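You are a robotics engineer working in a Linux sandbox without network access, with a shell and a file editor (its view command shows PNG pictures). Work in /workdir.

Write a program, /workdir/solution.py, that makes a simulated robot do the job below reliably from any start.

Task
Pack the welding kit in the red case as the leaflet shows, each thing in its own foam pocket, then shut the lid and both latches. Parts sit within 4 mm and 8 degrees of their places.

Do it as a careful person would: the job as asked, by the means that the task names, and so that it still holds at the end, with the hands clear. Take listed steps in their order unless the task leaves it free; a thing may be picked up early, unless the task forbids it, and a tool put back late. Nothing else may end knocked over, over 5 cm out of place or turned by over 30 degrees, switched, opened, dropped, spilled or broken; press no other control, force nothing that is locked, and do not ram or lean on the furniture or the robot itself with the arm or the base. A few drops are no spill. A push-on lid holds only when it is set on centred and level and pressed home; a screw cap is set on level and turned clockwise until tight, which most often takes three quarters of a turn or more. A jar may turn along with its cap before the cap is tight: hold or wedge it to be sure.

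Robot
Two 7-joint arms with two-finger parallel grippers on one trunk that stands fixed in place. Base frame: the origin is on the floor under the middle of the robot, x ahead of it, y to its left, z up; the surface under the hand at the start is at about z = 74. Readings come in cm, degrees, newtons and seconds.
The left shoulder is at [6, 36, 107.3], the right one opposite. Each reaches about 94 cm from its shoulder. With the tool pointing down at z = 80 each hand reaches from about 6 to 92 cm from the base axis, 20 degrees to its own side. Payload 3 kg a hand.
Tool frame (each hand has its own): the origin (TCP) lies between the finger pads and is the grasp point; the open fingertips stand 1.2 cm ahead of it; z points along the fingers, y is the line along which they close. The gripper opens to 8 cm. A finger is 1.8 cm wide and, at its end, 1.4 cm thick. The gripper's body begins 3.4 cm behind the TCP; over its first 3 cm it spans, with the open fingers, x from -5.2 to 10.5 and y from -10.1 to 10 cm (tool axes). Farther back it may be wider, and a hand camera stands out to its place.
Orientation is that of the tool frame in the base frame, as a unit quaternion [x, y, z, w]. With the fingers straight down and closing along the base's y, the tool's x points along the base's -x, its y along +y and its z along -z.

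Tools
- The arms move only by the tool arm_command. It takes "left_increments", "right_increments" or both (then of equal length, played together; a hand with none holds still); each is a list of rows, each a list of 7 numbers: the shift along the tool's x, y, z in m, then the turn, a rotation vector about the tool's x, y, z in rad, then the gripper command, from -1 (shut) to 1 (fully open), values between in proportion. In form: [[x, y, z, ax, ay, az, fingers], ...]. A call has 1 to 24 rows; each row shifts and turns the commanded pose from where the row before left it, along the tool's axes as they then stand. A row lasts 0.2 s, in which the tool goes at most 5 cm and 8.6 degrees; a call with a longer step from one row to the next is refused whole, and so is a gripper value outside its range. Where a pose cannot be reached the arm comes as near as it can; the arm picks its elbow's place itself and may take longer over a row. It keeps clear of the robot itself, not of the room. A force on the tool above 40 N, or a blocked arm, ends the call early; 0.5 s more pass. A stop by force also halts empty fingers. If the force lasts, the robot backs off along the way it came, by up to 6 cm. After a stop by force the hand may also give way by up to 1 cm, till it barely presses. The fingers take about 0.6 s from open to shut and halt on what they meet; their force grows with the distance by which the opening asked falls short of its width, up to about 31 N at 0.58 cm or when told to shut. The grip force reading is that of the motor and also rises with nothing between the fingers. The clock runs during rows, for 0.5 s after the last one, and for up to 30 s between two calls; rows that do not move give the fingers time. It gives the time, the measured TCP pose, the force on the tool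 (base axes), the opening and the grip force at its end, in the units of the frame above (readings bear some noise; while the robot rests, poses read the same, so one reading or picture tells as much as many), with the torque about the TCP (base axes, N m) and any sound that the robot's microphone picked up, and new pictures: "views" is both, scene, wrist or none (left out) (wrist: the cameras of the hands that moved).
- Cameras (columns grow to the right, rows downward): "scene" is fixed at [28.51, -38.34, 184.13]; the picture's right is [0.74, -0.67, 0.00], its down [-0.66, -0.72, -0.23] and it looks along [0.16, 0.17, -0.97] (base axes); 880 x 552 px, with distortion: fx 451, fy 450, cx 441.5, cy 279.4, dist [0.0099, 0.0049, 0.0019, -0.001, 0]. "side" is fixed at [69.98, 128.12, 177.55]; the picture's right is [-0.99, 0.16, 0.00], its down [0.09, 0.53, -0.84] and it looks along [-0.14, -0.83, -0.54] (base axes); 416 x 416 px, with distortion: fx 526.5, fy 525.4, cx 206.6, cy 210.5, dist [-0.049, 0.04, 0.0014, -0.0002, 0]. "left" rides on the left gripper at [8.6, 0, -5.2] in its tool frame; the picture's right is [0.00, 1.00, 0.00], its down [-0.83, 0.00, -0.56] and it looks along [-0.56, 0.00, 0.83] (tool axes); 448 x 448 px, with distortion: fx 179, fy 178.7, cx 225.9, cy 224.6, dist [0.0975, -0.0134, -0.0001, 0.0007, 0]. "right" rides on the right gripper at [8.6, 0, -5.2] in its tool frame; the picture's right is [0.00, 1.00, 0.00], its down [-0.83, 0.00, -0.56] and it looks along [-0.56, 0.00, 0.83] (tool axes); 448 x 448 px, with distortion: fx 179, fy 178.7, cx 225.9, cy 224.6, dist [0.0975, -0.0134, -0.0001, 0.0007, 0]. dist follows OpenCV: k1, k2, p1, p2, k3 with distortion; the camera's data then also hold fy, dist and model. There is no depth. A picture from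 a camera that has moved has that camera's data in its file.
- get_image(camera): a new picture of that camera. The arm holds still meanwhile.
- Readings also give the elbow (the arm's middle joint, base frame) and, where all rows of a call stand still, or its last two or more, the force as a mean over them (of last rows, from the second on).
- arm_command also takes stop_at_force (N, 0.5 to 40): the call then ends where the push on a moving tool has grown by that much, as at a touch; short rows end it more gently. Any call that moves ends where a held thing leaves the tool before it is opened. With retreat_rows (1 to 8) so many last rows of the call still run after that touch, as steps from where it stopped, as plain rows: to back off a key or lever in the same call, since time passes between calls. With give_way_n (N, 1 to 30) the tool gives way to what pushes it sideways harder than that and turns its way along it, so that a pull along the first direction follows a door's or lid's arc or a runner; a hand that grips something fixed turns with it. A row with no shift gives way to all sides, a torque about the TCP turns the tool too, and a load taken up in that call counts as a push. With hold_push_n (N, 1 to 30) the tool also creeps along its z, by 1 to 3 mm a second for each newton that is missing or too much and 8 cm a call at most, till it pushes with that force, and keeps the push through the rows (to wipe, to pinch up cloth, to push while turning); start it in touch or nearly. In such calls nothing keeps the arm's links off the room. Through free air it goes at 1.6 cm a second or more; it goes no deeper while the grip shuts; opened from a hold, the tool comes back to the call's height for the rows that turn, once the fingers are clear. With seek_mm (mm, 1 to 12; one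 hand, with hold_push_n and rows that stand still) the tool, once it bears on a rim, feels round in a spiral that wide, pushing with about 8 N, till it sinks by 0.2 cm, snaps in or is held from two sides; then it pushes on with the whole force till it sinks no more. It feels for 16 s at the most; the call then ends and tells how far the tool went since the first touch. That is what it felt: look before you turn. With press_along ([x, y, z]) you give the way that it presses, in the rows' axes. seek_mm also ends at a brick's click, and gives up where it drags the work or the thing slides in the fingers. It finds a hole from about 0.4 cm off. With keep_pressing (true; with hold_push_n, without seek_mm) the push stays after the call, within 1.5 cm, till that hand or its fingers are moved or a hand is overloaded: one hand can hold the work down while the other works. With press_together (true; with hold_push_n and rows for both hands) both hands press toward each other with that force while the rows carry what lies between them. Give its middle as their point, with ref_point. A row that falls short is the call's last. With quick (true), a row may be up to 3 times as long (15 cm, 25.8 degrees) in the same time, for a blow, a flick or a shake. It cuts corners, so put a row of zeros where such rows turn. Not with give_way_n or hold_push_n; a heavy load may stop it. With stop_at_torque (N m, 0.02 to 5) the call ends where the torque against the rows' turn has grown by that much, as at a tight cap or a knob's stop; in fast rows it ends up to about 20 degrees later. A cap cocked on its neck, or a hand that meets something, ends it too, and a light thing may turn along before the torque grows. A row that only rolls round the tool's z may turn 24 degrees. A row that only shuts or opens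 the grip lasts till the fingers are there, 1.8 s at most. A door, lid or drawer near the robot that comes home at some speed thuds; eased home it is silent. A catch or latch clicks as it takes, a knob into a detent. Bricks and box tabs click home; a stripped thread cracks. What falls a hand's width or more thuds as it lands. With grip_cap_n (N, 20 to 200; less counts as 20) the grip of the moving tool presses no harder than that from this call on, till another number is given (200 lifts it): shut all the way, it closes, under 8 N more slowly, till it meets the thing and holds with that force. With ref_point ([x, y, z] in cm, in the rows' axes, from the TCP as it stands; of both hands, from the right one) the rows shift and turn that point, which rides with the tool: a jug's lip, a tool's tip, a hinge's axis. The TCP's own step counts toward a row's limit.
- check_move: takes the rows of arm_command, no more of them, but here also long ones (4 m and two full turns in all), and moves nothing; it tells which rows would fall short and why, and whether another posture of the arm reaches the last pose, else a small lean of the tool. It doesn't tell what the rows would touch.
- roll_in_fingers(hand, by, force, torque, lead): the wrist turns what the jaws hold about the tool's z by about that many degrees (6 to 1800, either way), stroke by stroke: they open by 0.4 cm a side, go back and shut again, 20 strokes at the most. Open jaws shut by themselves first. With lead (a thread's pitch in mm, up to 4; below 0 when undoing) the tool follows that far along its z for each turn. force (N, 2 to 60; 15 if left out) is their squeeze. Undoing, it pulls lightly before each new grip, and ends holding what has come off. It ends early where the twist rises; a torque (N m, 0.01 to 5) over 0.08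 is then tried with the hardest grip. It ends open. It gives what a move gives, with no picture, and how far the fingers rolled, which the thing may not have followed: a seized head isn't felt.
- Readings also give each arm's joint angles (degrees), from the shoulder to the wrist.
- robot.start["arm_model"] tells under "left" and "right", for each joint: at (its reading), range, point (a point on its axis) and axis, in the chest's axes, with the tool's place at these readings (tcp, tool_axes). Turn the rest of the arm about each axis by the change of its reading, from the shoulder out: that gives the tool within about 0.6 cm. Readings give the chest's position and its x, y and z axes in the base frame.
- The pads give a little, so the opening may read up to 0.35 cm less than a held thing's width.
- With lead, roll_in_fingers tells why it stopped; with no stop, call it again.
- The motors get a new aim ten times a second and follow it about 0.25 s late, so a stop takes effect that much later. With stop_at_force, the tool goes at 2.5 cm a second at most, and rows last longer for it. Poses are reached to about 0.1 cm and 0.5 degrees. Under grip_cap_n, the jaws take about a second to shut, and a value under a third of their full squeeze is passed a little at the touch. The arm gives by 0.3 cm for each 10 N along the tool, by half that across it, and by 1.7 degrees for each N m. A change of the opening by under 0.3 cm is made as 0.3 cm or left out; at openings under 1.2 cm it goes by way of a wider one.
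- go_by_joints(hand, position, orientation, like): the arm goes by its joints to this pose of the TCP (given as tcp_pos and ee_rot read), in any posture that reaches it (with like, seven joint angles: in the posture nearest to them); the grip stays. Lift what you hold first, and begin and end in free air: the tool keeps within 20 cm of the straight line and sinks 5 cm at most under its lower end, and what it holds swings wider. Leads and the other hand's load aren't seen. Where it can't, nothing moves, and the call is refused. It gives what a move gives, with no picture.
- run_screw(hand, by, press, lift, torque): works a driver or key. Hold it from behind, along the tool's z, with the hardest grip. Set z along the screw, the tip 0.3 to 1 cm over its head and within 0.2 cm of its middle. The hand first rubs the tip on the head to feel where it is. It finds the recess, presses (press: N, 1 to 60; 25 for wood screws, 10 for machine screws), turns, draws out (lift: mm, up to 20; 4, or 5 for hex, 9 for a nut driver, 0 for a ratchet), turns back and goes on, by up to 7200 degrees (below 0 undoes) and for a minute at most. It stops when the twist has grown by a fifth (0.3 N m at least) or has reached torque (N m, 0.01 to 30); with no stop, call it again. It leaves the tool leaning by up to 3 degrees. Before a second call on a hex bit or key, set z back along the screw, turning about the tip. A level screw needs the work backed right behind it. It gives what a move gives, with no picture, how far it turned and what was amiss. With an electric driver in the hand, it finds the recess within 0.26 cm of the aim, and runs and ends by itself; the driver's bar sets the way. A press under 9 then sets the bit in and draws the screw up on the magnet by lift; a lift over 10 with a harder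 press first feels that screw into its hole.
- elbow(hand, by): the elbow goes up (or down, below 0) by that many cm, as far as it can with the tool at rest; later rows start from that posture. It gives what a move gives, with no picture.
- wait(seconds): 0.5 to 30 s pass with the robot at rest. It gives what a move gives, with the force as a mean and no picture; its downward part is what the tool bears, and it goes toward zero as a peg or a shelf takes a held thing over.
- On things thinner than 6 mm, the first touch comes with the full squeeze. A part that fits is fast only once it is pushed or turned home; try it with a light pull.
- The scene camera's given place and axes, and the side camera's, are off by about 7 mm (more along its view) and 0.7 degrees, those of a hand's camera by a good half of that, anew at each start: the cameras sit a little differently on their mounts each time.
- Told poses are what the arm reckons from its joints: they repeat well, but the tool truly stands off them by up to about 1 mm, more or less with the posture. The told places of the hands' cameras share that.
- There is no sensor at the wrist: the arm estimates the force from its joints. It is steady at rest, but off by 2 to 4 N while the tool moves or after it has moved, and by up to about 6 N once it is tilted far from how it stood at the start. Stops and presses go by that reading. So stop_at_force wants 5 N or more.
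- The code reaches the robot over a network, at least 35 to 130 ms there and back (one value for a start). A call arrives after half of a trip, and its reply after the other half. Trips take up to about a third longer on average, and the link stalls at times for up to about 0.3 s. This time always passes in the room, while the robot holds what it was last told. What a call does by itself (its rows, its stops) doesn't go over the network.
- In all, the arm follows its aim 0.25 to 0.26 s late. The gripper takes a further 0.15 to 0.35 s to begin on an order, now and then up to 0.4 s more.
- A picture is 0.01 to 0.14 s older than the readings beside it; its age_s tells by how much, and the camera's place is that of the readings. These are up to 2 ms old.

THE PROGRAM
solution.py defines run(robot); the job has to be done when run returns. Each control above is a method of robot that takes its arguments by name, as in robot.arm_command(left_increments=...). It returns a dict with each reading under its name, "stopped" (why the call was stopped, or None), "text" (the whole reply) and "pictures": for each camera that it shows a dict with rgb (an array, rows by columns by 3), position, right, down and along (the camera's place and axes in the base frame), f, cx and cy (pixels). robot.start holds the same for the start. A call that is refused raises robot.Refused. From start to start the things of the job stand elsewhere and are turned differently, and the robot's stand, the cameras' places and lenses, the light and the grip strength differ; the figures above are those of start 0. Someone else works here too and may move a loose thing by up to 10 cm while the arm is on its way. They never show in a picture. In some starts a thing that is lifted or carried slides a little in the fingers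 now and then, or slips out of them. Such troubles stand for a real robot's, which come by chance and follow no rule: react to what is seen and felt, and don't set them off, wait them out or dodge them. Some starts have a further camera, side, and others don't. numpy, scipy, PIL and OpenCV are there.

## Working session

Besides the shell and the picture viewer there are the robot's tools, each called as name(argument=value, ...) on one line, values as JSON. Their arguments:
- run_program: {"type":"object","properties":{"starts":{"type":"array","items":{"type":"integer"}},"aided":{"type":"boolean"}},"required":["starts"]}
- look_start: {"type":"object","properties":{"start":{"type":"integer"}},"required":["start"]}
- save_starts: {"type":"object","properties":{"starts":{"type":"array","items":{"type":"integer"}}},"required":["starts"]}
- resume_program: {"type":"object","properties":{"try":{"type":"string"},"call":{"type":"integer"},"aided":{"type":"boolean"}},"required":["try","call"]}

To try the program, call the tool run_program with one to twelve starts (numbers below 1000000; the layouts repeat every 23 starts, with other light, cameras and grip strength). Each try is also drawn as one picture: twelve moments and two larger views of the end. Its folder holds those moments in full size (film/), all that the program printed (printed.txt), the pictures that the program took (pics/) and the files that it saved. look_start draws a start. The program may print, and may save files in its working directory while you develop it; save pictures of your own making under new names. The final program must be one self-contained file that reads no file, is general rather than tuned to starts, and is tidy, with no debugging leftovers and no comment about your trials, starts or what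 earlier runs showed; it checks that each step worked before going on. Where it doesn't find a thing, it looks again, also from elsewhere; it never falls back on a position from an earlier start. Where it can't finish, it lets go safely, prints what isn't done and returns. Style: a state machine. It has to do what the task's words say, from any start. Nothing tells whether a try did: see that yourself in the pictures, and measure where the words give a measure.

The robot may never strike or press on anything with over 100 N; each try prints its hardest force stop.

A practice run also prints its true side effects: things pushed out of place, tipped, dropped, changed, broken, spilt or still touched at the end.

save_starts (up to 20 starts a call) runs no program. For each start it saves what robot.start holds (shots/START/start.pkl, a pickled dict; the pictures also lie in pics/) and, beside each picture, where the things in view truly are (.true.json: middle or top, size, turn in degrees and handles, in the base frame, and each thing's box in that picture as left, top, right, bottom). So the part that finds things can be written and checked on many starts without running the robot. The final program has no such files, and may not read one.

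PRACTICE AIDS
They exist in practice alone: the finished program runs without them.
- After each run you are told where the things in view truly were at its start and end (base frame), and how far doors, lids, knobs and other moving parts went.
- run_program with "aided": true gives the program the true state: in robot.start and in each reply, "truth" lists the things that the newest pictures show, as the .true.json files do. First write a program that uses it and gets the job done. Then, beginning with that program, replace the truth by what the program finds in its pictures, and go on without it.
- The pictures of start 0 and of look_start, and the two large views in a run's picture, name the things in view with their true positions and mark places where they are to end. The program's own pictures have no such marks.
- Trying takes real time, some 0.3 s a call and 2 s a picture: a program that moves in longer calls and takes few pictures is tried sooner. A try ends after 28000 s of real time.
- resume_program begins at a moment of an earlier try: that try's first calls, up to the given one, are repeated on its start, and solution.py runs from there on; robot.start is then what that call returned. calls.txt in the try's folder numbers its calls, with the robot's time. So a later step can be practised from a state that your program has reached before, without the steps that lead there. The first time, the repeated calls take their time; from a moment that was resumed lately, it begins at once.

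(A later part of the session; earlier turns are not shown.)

View /workdir/tmp/o.png

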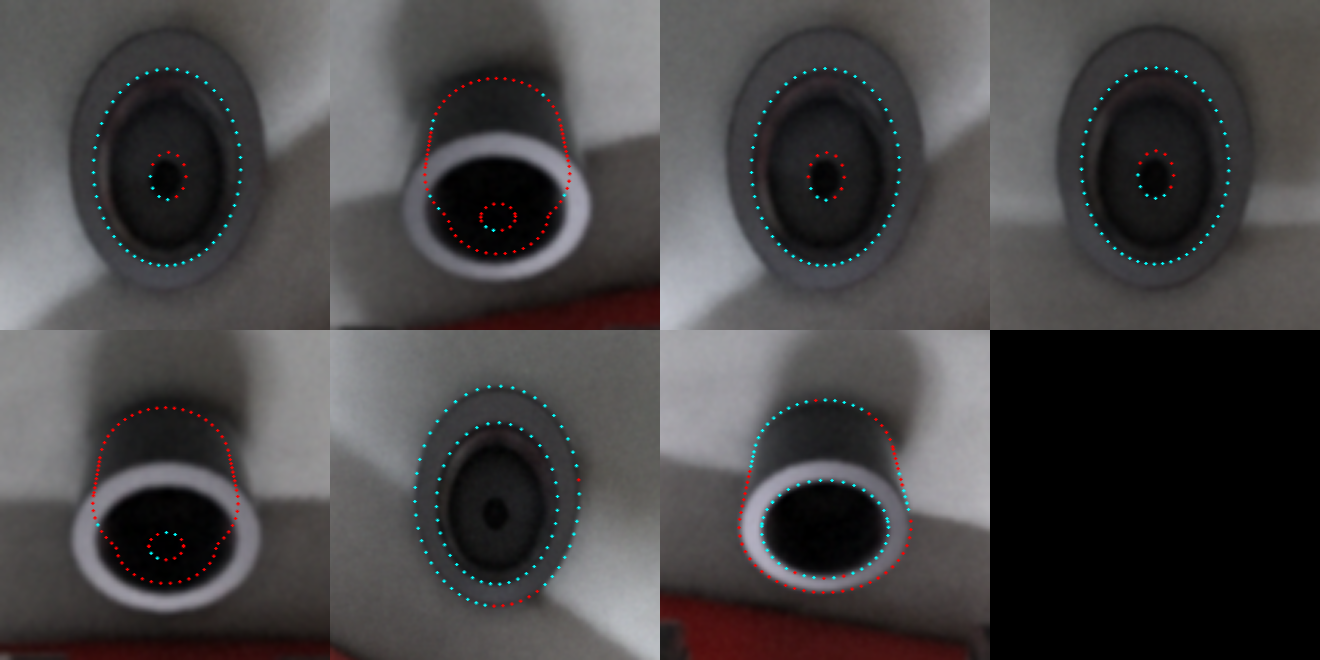

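```bash
cd /workdir; grep -n -B3 -A62 "^PICK: the stand foot has" runs/036_start150/debug.txt | grep -v "      call.*as much" | cut -c1-150 | awk '!/down/ || ++n<5' | head -48; grep -v '^ \|^\[\|^mounts' runs/036_start155/debug.txt | cut -c1-80
```

```text
241-   #117 last 0.96 n64 d[ 0.01  0.03 -0.  ] r[-0.  0. -0.] z74.00 t0
242-   #118 load 0.94 n44 d[ 0.01 -0.    0.  ] r[-0.   0.   0.1]
243-      call601 arm_command [] stopped in row 6 (left hand): the held thing left the tool; the commanded pose is now the measured one
244:PICK: the stand foot has slipped out of the fingers
245-[1187s cpu109 call601] RECOVER 
246-   #119 case 1.00 n189 d[ 0.01  0.05 -0.  ] r[ 0.  -0.   0.5] z76.18 t0
247-[1202s cpu109 call609] CHOOSE 
248-[1202s cpu109 call609] TRACE 
249-   #127 guess 0.77 n250 d[-1.12 -0.25 -0.86] r[-107.4  143.5   -1.3] z76.14 t179
250-   #127 traced 0.83 n448 d[-1.07 -0.25 -3.04] r[-1.3 -0.9 73.5] z73.96 t1
251-[1255s cpu130 call630] CHOOSE woodenblo(-11,39,0) key(22,-36,-15) standfoot(15,36,73)
252-[1255s cpu131 call630] INSPECT stand foot [15.5 36.2] left yaw73 slant0 skew0 open3.2 lid105.0 direct 
253-   #128 inspect 1.00 n49 d[-0.03 -0.03 -0.  ] r[-0.   0.  -0.1] z74.00 t0
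254-[1274s cpu131 call633] PICK stand foot [15.4 36.2] left yaw73 slant0 skew0 open3.2 lid105.0 direct 
255-   #129 hover 0.96 n113 d[ 0.01  0.01 -0.  ] r[-0.   0.   0.1] z74.00 t0
256-   #129 last 0.95 n64 d[ 0.02  0.04 -0.  ] r[-0.  0. -0.] z73.99 t0
257-   #130 load 0.93 n43 d[ 0.01 -0.    0.01] r[ 0.   0.  -0.1]
258-[1285s cpu131 call640] INSERT 
259-   #131 load 0.61 n43 d[-0. -0. -0.] r[ 0. -0.  0.]
260-   #131 load 0.95 n44 d[ 0.06  0.   -0.19] r[-0.   0.2  0.3]
261-[1316s cpu131 call659] INSERT 
262-   #132 load 0.95 n44 d[ 0.  0. -0.] r[-0. -0. -0.]
263-   #132 case 1.00 n84 d[-0.02 -0.02  0.03] r[-0.   0.  -0.4] z76.21 t0
265-   down d[ 0.02 -0.06  0.8 ] r[ 0.  -0.2 -0.2] F[ 0.8  1.  -2.1] w1.96 q[ 58.  37.   1. 110.  -1.  32. -31.] (True, 0.3)
266-   #133 load 0.85 n44 d[0.   0.   0.01] r[-0.  0. -0.]
267-   #133 case 1.00 n82 d[-0.02  0.    0.02] r[-0.   0.   0.1] z76.23 t0
269-   down d[-0.02  0.04  0.64] r[0.  0.3 0.1] F[-0.4 -0.2 -0.2] w1.96 q[ 58.  37.   2. 110.  -1.  32. -30.] (True, 0.3)
271-   down d[0.12 0.03 1.12] r[-0.1  0.2  0.1] F[-0.5  0.8 -0.1] w1.96 q[ 57.  37.   2. 111.  -1.  33. -30.] (True, 0.3)
273-   down d[0.04 0.06 0.62] r[ 0.3 -0.1  0.1] F[-0.3  1.5 -1.3] w1.96 q[ 58.  37.   1. 110.  -2.  32. -30.] (True, 0.3)
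298-INSERT: the stand foot does not go in
299-[1397s cpu132 call714] SET_DOWN 
300-   #134 load 0.83 n44 d[0.   0.01 0.  ] r[-0.  0. -0.]
302-   set d[ 0.06 -0.01  0.05] r[ 0.  -0.1 -0.1] F[-0.5  1.3  0.7] w1.96 q[65. 72. -1. 47.  0. 61. 64.] ()
303-[1424s cpu133 call728] CHOOSE woodenblo(-11,39,0) key(22,-36,-15) standfoot(-6,-26,0)
304-[1424s cpu133 call728] INSPECT stand foot [ -6. -26.] right yaw0 slant0 skew0 open3.2 lid105.0 direct 
305-   #135 inspect 0.97 n42 d[ 0.05 -0.04 -0.  ] r[-0.  0. -0.] z74.00 t0
306-[1436s cpu134 call735] PICK stand foot [ -6. -26.] right yaw-0 slant0 skew0 open3.2 lid105.0 direct 
PICK: the right arm did not get through (stopped in row 12 (right hand): the for
PICK: the right arm did not get through (stopped in row 12 (right hand): the for
PICK: the right arm did not get through (stopped in row 12 (right hand): the for
INSERT: the medium nose die has slipped out of the fingers
INSERT: the bolt has slipped out of the fingers
The kit is packed, the lid shut and both latches closed.
```

```bash
cd /workdir; ls; wc -l src/*; cat build.sh final.sh; cat src/g_job.py
```

```text
build.sh
debug.txt
dev
final.sh
pics
runs
shots
solution.py
src
start0
tmp
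   261 src/a_geometry.py
   276 src/b_models.py
   308 src/c_vision.py
   236 src/d_arm.py
   247 src/e_scene.py
   613 src/f_plan.py
   575 src/g_job.py
  2516 total
#!/bin/bash
cd /workdir && cat src/[a-g]_*.py "$@" > solution.py
#!/bin/bash
cd /workdir && cat src/[a-g]_*.py | grep -v '^ *note(' > solution.py


# ---------------------------------------------------------------------------- the job

class State(Enum):
    FIND_CASE = auto()
    CALIBRATE = auto()
    SURVEY = auto()
    CHOOSE = auto()
    SEARCH = auto()
    TRACE = auto()
    INSPECT = auto()
    PULL = auto()
    PICK = auto()
    SET_DOWN = auto()
    INSERT = auto()
    CHECK = auto()
    PRESS = auto()
    REVIEW = auto()
    SHUT = auto()
    LATCH = auto()
    RECOVER = auto()
    FINISH = auto()


class Job:
    """The state machine. Each state is the method of its name, which gives the next state."""

    BENCH_POINTS = [(-17, -34), (-2, -33), (14, -33), (29, -35), (-18, -14), (-18, 6),
                    (-17, 27), (-16, 45), (-1, 46), (0, 28), (14, 28), (16, 43), (31, 37)]
    POINTS_BEHIND_LID = [(24, -16), (24, 0), (24, 16)]
    PECKS = [(0, 0, 0), *0.1 * circle(6), *0.2 * circle(8)]
    PATIENCE = {State.CHOOSE: 40, State.SEARCH: 6, State.TRACE: 12, State.RECOVER: 10, State.SHUT: 4, State.LATCH: 7}

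    def __init__(self, robot):
        self.robot = robot
        self.arms = [Arm(robot, "right"), Arm(robot, "left")]
        self.scene = self.planner = None
        self.hold = self.plan = None
        self.doubtful = None
        self.lost = None
        self.unlatched = list(LATCHES)
        self.resume = State.FIND_CASE
        self.visits = Counter()
        self.most_packed = 0

    def run(self):
        state = State.FIND_CASE
        while state is not State.FINISH and self.visits[state] < self.PATIENCE.get(state, 30):
            note(self, state)
            self.visits[state] += 1
            try:
                state = getattr(self, state.name.lower())()
            except (Setback, self.robot.Refused) as setback:
                print(f"{state.name}: {setback}")
                state = State.RECOVER
        self.finish()

    @property
    def pocket(self):
        return self.scene.empty_pockets()[0]

    # Moves and looks that several states share

    def go(self, arm, goal):
        """Takes an arm to a pose by a clear way. The other one is parked unless it holds the lid."""
        other = self.planner.other(arm)
        if not (self.hold and self.hold.arm is other):
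            self.park(other)
        for pose, angles in self.planner.route(arm, goal):
            arm.swing(pose, angles)

    def park(self, arm):
        if apart(arm.aim, arm.parking)[0] > 1:
            for pose, angles in self.planner.route(arm, arm.parking):
                arm.swing(pose, angles)

    def free_arms(self):
        return [arm for arm in self.arms if not arm.load and not (self.hold and self.hold.arm is arm)]

    def look_at(self, arms, target, far, **wishes):
        arm, pose = self.planner.viewpoint(arms, target, far, self.hold, **wishes)
        self.go(arm, pose)
        if arm.opening < FULL_OPENING:
            arm.grip(FULL_OPENING)
        return arm.look()

    def scan(self, points, far=21, **wishes):
        """Looks at as many of these points of the bench as can be seen, for the things that are missing."""
        views = []
        for point in points:
            with suppress(NoWay):
                views.append(self.look_at(self.free_arms(), carry(self.scene.bench, (*point, -FOAM_HEIGHT)), far, **wishes))
        self.scene.detect(views)

    def scan_behind_lid(self, kinds, far=20, oblique=15):
        for hold in filter(None, self.planner.holds(self.hold)):
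            if any(self.scene.missing(kind) for kind in kinds):
                self.set_lid(hold)
                self.scan(self.POINTS_BEHIND_LID, far, oblique=oblique)

    def update_case(self, view, solids=()):
        if not self.scene.follow_case(view, solids):
            raise Setback("the foam does not show where it was")

    def take_lid(self, hold):
        """Pinches a latch of the lid by its edges."""
        arm, scene = hold.arm, self.scene
        if scene.lid == LID_OPEN:
            self.update_case(self.look_at([arm], carry(scene.case, (-3, hold.latch / 2, 0)), 18))
        else:
            self.park(arm)
        pinch = hold.pose(scene.case, scene.lid, scene.folds[hold.latch])
        arm.grip(5.5)
        self.go(arm, pinch @ shift(z=-4))
        arm.move(pinch, stop_at_force=10)
        arm.grip(0, 20)
        self.hold = hold
        self.swing_lid(scene.lid)

    def swing_lid(self, angle):
        hold, scene = self.hold, self.scene
        stages = hold.swing(scene.lid, angle, scene.folds[hold.latch])
        poses = [hold.pose(scene.case, *stage) for stage in stages]
        hold.arm.travel(*poses, step=1.5)
        scene.lid, scene.folds[hold.latch] = stages[nearest(poses, hold.arm.pose)]
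        hold.arm.check_arrival()
        if not hold.firm:
            raise Setback("the latch is not between the fingers")

    def leave_lid(self):
        """Lets go of the latch. On the open lid, its flap is then stood up again."""
        hold, scene, self.hold = self.hold, self.scene, None
        hold.arm.grip(5.5)
        hold.arm.move(hold.arm.aim @ shift(z=-5))
        if scene.lid == LID_OPEN:
            hold.arm.grip(0)
            hold.arm.move(*hold.unfolding(scene.case), step=0.7, stop_at_force=12)
            scene.folds[hold.latch] = hold.UPRIGHT

    def set_lid(self, hold):
        """Has the lid held low in the given way, or stand open."""
        if not self.hold and self.scene.lid < LID_OPEN:
            self.take_lid(self.planner.shutting_hold())
        if self.hold and self.hold != hold:
            self.park(self.planner.other(self.hold.arm))
            self.swing_lid(LID_OPEN - 1)
            self.scene.lid = LID_OPEN
            self.leave_lid()
        if hold and not self.hold:
            self.take_lid(hold)
            self.swing_lid(hold.low)

    def look_round(self, arms, target, stations):
        """Looks at a point from as many of these stations (distance, yaw, obliqueness) as can be taken."""
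        views = []
        for far, yaw, oblique in stations:
            with suppress(NoWay, self.robot.Refused):
                views.append(self.look_at(arms, target, far, facing=tool((0, 0, 0), yaw), oblique=oblique))
        return views

    def lose(self, part):
        """Forgets a part that is not as it was thought to be, so that it is traced."""
        self.scene.forget(part)
        self.lost = part
        return State.CHOOSE

    def hover(self):
        self.plan.arm.grip(self.plan.opening)
        self.go(self.plan.arm, self.plan.grasp.way(self.plan.part.pose)[2])

    def near_views(self):
        """More and more views of the chosen part: from above, aslant, or else from where the fingers hover."""
        arm, part, views = self.plan.arm, self.plan.part, []
        for oblique in (0, 30):
            with suppress(NoWay):
                views.append(self.look_at([arm], carry(part.pose, (*part.kind.grips[0].at[:2], part.kind.height / 2)),
                                          10 + 0.8 * part.kind.radius, facing=part.pose @ self.plan.grasp.before,
                                          oblique=oblique))
                yield views
        if not views:
            self.hover()
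            yield [arm.look()]

    def approach(self):
        """Brings the fingers over the chosen part and fits it once more. Tells whether it is still there."""
        arm, part = self.plan.arm, self.plan.part
        self.hover()
        views, part.views = [view for view in part.views if view.arm is arm], ()
        if part.fallen or part.elusive:
            part.elusive = False
            return True
        views.append(arm.look())
        found = self.scene.fit_part(views, part, (4, 2.5, 1.5, 1.5))
        note(self, "hover", found, part.pose, part.kind)
        last = self.scene.fit_part(views[-1:], Part(part.kind, found.pose), (1.5,), part)
        note(self, "last", last, found.pose, part.kind)
        part.elusive = last.count > 15 and last.agreement < 0.35 or apart(found.pose, part.pose)[0] > 0.6
        if not part.elusive:
            part.pose = found.pose
        return not part.elusive

    def fit_load(self, arm, view, doubt, reaches=(5, 3, 2, 1.5)):
        """Fits the frame of the load in the tool's. The doubt's axes are level, with y across the fingers."""
        axes = spin(z=heading(arm.pose @ spin(z=90)) - 90)
        found = fit([view], arm.load.kind.edges, arm.pose @ arm.load.pose, doubt, reaches, axes=axes)
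        note(self, "load", found, arm.pose @ arm.load.pose, arm.load.kind, axes)
        return replace(found, pose=inverse(arm.pose) @ found.pose)

    def has_slid(self, arm, view):
        """Notices whether the load has slid in the fingers, and how it sits now."""
        load = arm.load
        now = self.fit_load(arm, view, (0.01,) * 6, (1.5,))
        if now.agreement < load.agreement - 0.15:
            slid = self.fit_load(arm, view, (0.1, 0.02, 0.4, 0.2, 6, 1), (16, 10, 6, 3, 2, 1.5))
            if slid.agreement > now.agreement + 0.1:
                load.pose, load.agreement = slid.pose, slid.agreement
                return True
        return False

    def sits_well(self, pocket, views, bar=0.7):
        """Whether the views show a packed part down in its pocket, with an agreement over the bar."""
        seat = self.scene.case @ self.scene.packed[pocket]
        found = self.scene.fit_packed(views, pocket)
        note(self, "check", found, seat, pocket.kind)
        return found.agreement > bar and found.pose[2, 3] - seat[2, 3] < 0.25 and slant(found.pose) < 4

    # The states

    def find_case(self):
        for arm in self.arms:
            arm.move(shift(z=max(0.0, 122 - arm.aim[2, 3])) @ arm.aim, arm.parking, step=4)
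        arm = self.arms[0]
        for at in ((40, -18, 120), (48, -28, 122), (36, -5, 118)):
            arm.move(tool(at) @ spin(y=10), step=4)
            view = arm.look()
            scene = Scene(spot_case(view))
            found = scene.fit_case([view], (5, 4, 3, 2, 1.5))
            note(self, "spot", found, scene.case)
            if found.agreement > 0.6:
                self.scene = Scene(level(found.pose, FOAM_TOP))
                self.planner = Planner(self.scene, self.arms)
                arm.make_way(found.pose[1, 3])
                return State.CALIBRATE
        raise Setback("the case is not in sight")

    def calibrate(self):
        """Learns from the foam's pockets how each hand's camera sits on its mount."""
        self.resume = State.CALIBRATE
        scene = self.scene
        for arm, y in zip(self.arms, (-4, 3)):
            scene.case, arm.mount, views = scene.bench, np.eye(4), []
            for station in ((30, 0, 10), (21, 80, 10), (16, 0, 34), (15, 0, 0), (20, -80, 10), (15, -80, 34)):
                views += self.look_round([arm], carry(scene.bench, (-3, y, 0)), [station])
                found = scene.fit_case(views, (16, 12, 8, 6, 4, 3, 2, 1.5), arm)
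                scene.case = found.pose
            note(self, "calibrate", found, scene.case)
            if len(views) < 4 or found.agreement < 0.8:
                scene.case = scene.bench
                raise Setback(f"the {arm.side} camera's pictures do not agree")
            scene.bench = level(scene.case, FOAM_TOP)
        return State.SURVEY

    def survey(self):
        self.resume = State.SURVEY
        self.set_lid(None)
        self.scan(self.BENCH_POINTS)
        if self.scene.missing(BOLT):
            self.scan(np.add(self.BENCH_POINTS, (3, -4)), 18)
        self.resume = State.CHOOSE
        self.scan_behind_lid(KIT)
        return State.CHOOSE

    def choose(self):
        """Plans how to get a part for the leaflet's next pocket, if need be by first moving a neighbour away."""
        scene, planner = self.scene, self.planner
        if self.lost:
            return State.TRACE
        if not scene.empty_pockets():
            return State.REVIEW
        kind = self.pocket.kind
        parts = sorted((part for part in scene.loose if part.kind is kind), key=lambda part: (
            not part.views, not part.staged, scene.behind_lid(part)))
        first = [part for part in scene.loose if part.fallen] + [part for part in parts if not part.fallen]
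        plans = itertools.chain((planner.pick(part, self.pocket, self.hold) for part in first),
                                (planner.clear_up(part, self.hold) for part in parts if not scene.missing(kind)))
        self.plan = self.hold and planner.fetch(self.hold) or next(filter(None, plans), None)
        if self.plan:
            self.set_lid(self.plan.hold)
            if not self.plan.part.views:
                return State.INSPECT
            return State.PICK if self.plan.pull is None else State.PULL
        if scene.missing(kind):
            return State.SEARCH
        scene.loose.remove(parts[0])
        self.lost = parts[0]
        raise Setback(f"the {kind.name} cannot be reached")

    def search(self):
        """Looks for the next part behind the lid and all over the bench. If it was seen before, it may have fallen over."""
        scene, kind, turn = self.scene, self.pocket.kind, self.visits[State.SEARCH]
        seen = [part for part in scene.mistakes if part.kind is kind]
        if turn % 3 == 0:
            scene.mistakes.clear()
        if turn % 2 == 0 and kind in DIES:
            scene.loose = [part for part in scene.loose if part.kind not in DIES or part.staged]
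        if self.hold:
            self.scan_behind_lid([kind], 16, 10 * (turn % 4))
        if scene.missing(kind):
            self.set_lid(None)
            self.scan(self.BENCH_POINTS + self.planner.chance.uniform(-4, 4, 2), 18, oblique=10 * (turn % 3))
            self.scan_behind_lid([kind], 16, 10 * (turn % 4))
        if scene.missing(kind) and seen:
            self.lost = replace(seen[-turn % len(seen)], staged=True)
        return State.CHOOSE

    def trace(self):
        """Looks all round the place where a part went missing. It may have been moved, or lie in any way."""
        scene, kind, place = self.scene, self.lost.kind, self.lost.middle * (1, 1, 0) + (0, 0, BENCH_HEIGHT + 3)
        views = self.look_round(self.free_arms(), place, ((22, 0, 0), (17, 0, 34), (17, 90, 30), (17, 180, 30), (17, -90, 30)))
        handled = self.lost.staged or self.lost.fallen
        if kind is WELDER or not handled:
            scene.detect(views)
        best, best_views = Fit(self.lost.pose), views
        for guess in scene.suspects(views, kind, place) if handled and len(views) > 1 and scene.missing(kind) > 0 else ():
            middle, far = carry(guess.pose, kind.middle), 10 + 0.8 * kind.radius
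            near = views[1:] + self.look_round([views[-1].arm], middle, ((far, -40, 10), (far, 50, 30), (far, 170, 30)))
            found = max(scene.find_tumbled(near, kind, middle, 1.5) + [scene.fit_tumbled(near, kind, guess.pose)], key=Fit.merit)
            note(self, "guess", guess, frame(place), kind)
            note(self, "traced", found, frame(place), kind)
            if found.merit() > best.merit():
                best, best_views = found, near
            if best.agreement > 0.5 and best.count > 200:
                break
        if best.agreement > 0.44 and best.count > 100:
            scene.take_in(Part(kind, scene.settle(best_views, kind, best.pose), best_views))
        self.lost = None
        return State.CHOOSE

    def inspect(self):
        """Looks at the chosen part from near by, to see that it is there and is what it seemed."""
        part = self.plan.part
        if part.fallen:
            return self.lose(part)
        for views in self.near_views():
            kind, found = self.scene.identify(views, part)
            note(self, "inspect", found, part.pose, kind)
            if found.agreement > 0.6:
                break
        if found.agreement < 0.45:
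            return self.lose(part)
        same = kind is part.kind and apart(found.pose, part.pose)[0] < 0.3
        part.elusive &= same
        self.scene.confirm(part, kind, found.pose, views)
        return State.PICK if same and self.plan.direct else State.CHOOSE

    def pull(self):
        """Draws a part out of a tight place by pressing on it."""
        arm, part = self.plan.arm, self.plan.part
        if not self.approach():
            return State.INSPECT
        at, lifted, hover = self.plan.grasp.way(part.pose)
        arm.move(hover, lifted, step=0.5, stop_at_force=8)
        arm.move(at, step=0.1)
        arm.travel(shift(*self.plan.pull) @ at, step=0.3, stop_at_force=15)
        part.pose = shift(*(arm.pose - at)[:2, 3]) @ part.pose
        arm.move(*self.plan.grasp.way(part.pose)[1:], step=0.5)
        return State.CHOOSE

    def pick(self):
        arm, part, grasp = self.plan.arm, self.plan.part, self.plan.grasp
        if not self.approach():
            return State.INSPECT
        at, lifted, hover = grasp.way(part.pose)
        arm.move(hover, lifted, at, step=0.5, stop_at_force=8)
        in_tool = inverse(arm.pose) @ at @ inverse(grasp.after)
        arm.grip(0)
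        if not grasp.width - 0.45 < arm.width < grasp.span + 0.25:
            closed = arm.width
            arm.grip(self.plan.opening)
            arm.move(lifted, hover, step=1)
            raise Setback(f"the fingers closed to {closed} cm on the {part.kind.name}")
        self.scene.loose.remove(part)
        arm.load = Load(part.kind, shift(y=-(in_tool @ grasp.after)[1, 3]) @ in_tool, arm.width)
        turn = 0.1 if not part.kind.repeat else 2 if grasp.plain else 8
        found = self.fit_load(arm, arm.look(), (0.02 if grasp.plain else 0.3, 0.1, 0.05, 0.3, 0.1, turn))
        arm.load.pose, arm.load.agreement = found.pose, found.agreement
        arm.move(lifted, hover, step=1)
        return State.INSERT if self.plan.direct else State.SET_DOWN

    def set_down(self):
        """Puts the part on a free spot of the bench, from which it can be packed."""
        arm = self.plan.arm
        load = arm.load
        spot = self.planner.resting_place(arm, load, arm.pose, self.hold)
        if spot is None and self.hold:
            self.set_lid(None)
            spot = self.planner.resting_place(arm, load, arm.pose)
        if spot is None:
            spot = self.planner.any_place(arm)
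        at, lifted, hover = held(load).way(spot)
        self.go(arm, hover)
        if self.has_slid(arm, arm.look()):
            return State.SET_DOWN
        if not arm.travel(lifted, step=0.4, stop_at_force=8):
            arm.travel(shift(z=-0.2) @ at, step=0.05, stop_at_force=5)
        note(self, "set", arm, at)
        part = Part(load.kind, load.kind.settled(spot), staged=True)
        self.scene.loose.append(part)
        arm.release(0.8)
        arm.move(shift(z=0.5) @ arm.aim, hover, step=1)
        return self.lose(part) if part.fallen else State.CHOOSE

    def insert(self):
        """Lowers the part into its pocket. If it meets the foam, it looks again and then feels round."""
        arm, scene, pocket = self.plan.arm, self.scene, self.pocket
        load, depth = arm.load, pocket.kind.depth
        cost, seat = self.planner.insertions(arm, [held(load)], pocket, 0)[0]
        if np.isinf(cost):
            return State.SET_DOWN
        low, high = seat[2, 3], depth + Planner.PLACE_HOVER

        def over(height, aside=(0, 0, 0)):
            return shift(*aside[:2], height - low) @ scene.case @ pocket.pose @ seat @ inverse(load.pose)

        self.go(arm, over(high))
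        for pecks in (self.PECKS[:1], self.PECKS):
            view = arm.look()
            if self.has_slid(arm, view):
                return State.INSERT
            self.update_case(view, moved(arm.pose @ load.pose, load.kind.solids))
            arm.move(over(high), over(depth + 0.4), step=1, stop_at_force=10)
            for aside in pecks:
                arm.move(over(depth + 0.25, aside), step=0.3)
                arm.travel(over(low or -0.2, aside), step=0.08, stop_at_force=6)
                note(self, "down", arm, over(0), bool(arm.reply["stopped"]), round(float(low), 1))
                if arm.pose[2, 3] - over(0)[2, 3] < max(low + 0.12, depth - 0.5):
                    arm.release(Planner.RELEASE)
                    scene.packed[pocket] = pocket.pose @ spin(z=heading(seat))
                    self.doubtful = pocket
                    arm.move(shift(z=high - low) @ arm.aim, step=1)
                    return State.CHECK
                arm.move(over(depth + 0.25, aside), step=0.3)
            arm.move(over(high), step=1)
        print(f"INSERT: the {pocket.kind.name} does not go in")
        return State.SET_DOWN

    def check(self):
        """Looks at the part just packed. A bar that hangs on the rim by one end hardly shows it, so it is pressed anyway."""
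        pocket, arm = self.doubtful, self.plan.arm
        if pocket.kind in (MARKER, FOOT):
            return State.PRESS
        if self.sits_well(pocket, [arm.look()]):
            return self.accept()
        aslant = self.look_at([arm], carry(self.scene.case @ pocket.pose, (0, 0, 2)), 11 + 0.8 * pocket.kind.radius, oblique=20)
        return self.accept() if self.sits_well(pocket, [aslant]) else State.PRESS

    def accept(self):
        self.doubtful = None
        if len(self.scene.packed) > self.most_packed:
            self.most_packed = len(self.scene.packed)
            self.visits.clear()
            self.planner.whim = 0.0
        return State.CHOOSE

    def press(self):
        """Presses a doubtful part down, rubs it off the pocket's rim if it stands proud, or else has it packed anew."""
        scene, pocket = self.scene, self.doubtful
        touch = pocket.kind is not WELDER and self.planner.touch(pocket)
        if not touch:
            return self.accept()
        arm, on_top, opening = touch
        arm.grip(opening)
        self.go(arm, shift(z=4) @ on_top)
        arm.travel(shift(z=2) @ on_top, step=0.5, stop_at_force=6)
        for radius in (0.3, 0.5, 0):
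            arm.travel(shift(z=-0.6) @ on_top, step=0.08, stop_at_force=8)
            proud = arm.pose[2, 3] - on_top[2, 3]
            note(self, "proud", round(proud, 2))
            if not radius or not 0.25 < proud < pocket.kind.depth:
                break
            arm.travel(*[shift(x, y, proud - 0.2) @ on_top for x, y, _ in radius * circle(4)[[0, 2, 1, 3]]],
                       step=0.1, stop_at_force=15)
            arm.move(shift(z=0.4) @ arm.pose, shift(z=proud + 0.4) @ on_top, step=0.3)
        arm.move(shift(z=4) @ on_top, step=1)
        if -0.4 < proud < 0.3:
            return self.accept()
        self.lost, self.doubtful = Part(pocket.kind, scene.case @ scene.packed.pop(pocket), staged=True), None
        return State.CHOOSE

    def review(self):
        """Makes sure that everything is still in its pocket."""
        self.set_lid(None)
        views = [self.look_at(self.arms, carry(self.scene.case, (-1, y, 0)), 19, oblique=10) for y in (11, 0, -11)]
        self.update_case(views[1])
        for pocket in POCKETS:
            if not self.sits_well(pocket, views, 0.55) and pocket not in self.visits:
                self.visits[pocket] += 1
                self.doubtful = pocket
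                return State.PRESS
        return State.SHUT

    def shut(self):
        hold, scene = self.planner.shutting_hold(), self.scene
        self.take_lid(hold)
        self.swing_lid(6)
        hold.arm.travel(hold.pose(scene.case, 1.5), step=0.15, stop_at_force=8)
        gap = hold.arm.pose[2, 3] - hold.pose(scene.case, 2)[2, 3]
        note(self, "gap", gap)
        if gap > 1.0:
            raise Setback("the lid does not go all the way down")
        scene.lid = 0
        self.resume = State.LATCH
        self.leave_lid()
        return State.LATCH

    def latch(self):
        """Folds a latch down with the shut fingertips until it clicks."""
        self.unlatched.reverse()
        arm, arc = self.planner.latch_push(self.unlatched[-1])
        arm.grip(0)
        self.go(arm, arc[0])
        arm.sounds = ""
        if not arm.travel(*arc, step=0.4, stop_at_force=20):
            further = 0.2 if "click" in arm.sounds else 0.5 + 0.15 * self.visits[State.LATCH]
            arm.travel(shift(*self.scene.case[:3, 0] * further) @ arc[-1], step=0.1, stop_at_force=10)
        clicked = "click" in arm.sounds
        arm.move(*arc[nearest(arc, arm.aim)::-1], step=1)
        if clicked:
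            self.unlatched.pop()
        return State.LATCH if self.unlatched else State.FINISH

    def recover(self):
        """Takes stock of what the hands hold, backs them off, and looks again at the case and its lid."""
        if not self.planner:
            return self.resume
        scene = self.scene
        self.planner.whim += 1.0
        for arm in self.arms:
            if arm.load and not arm.holds_load:
                self.lost, arm.load = Part(arm.load.kind, arm.pose @ arm.load.pose, staged=True), None
            if not (self.hold and self.hold.arm is arm):
                arm.travel(self.planner.retreat(arm), step=0.5, stop_at_force=10)
        if self.hold and not self.hold.firm:
            self.leave_lid()
        elif self.hold and abs(scene.lid - self.hold.low) > 1:
            self.park(self.planner.other(self.hold.arm))
            self.swing_lid(self.hold.low or 20)
        if any(arm.load for arm in self.arms):
            return State.SET_DOWN
        if not self.hold and self.resume is State.CHOOSE:
            view = self.look_at(self.arms, carry(scene.case, (-2, 0, 0)), 28, oblique=15)
            scene.lid = 0 if scene.shows_lid_shut(view) else LID_OPEN
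            if scene.lid:
                self.update_case(view)
        return State.PRESS if self.doubtful else self.resume

    def finish(self):
        """Lets go of whatever is held, takes the hands away and says what is not done."""
        steps = [lambda: any(arm.load for arm in self.arms) and self.set_down(),
                 lambda: [arm.lay_down() for arm in self.arms if arm.load],
                 lambda: self.hold and self.set_lid(None),
                 lambda: self.hold and self.leave_lid()]
        for step in steps + [lambda arm=arm: self.park(arm) for arm in self.arms if self.planner]:
            try:
                step()
            except (Setback, self.robot.Refused) as setback:
                print(f"FINISH: {setback}")
        undone = [f"pack the {pocket.kind.name}" for pocket in (self.scene.empty_pockets() if self.scene else POCKETS)]
        undone += ["shut the lid"] * (self.resume is not State.LATCH) + ["close a latch"] * len(self.unlatched)
        print("Not done: " + ", ".join(undone) if undone else "The kit is packed, the lid shut and both latches closed.")


def run(robot):
    Job(robot).run()
```

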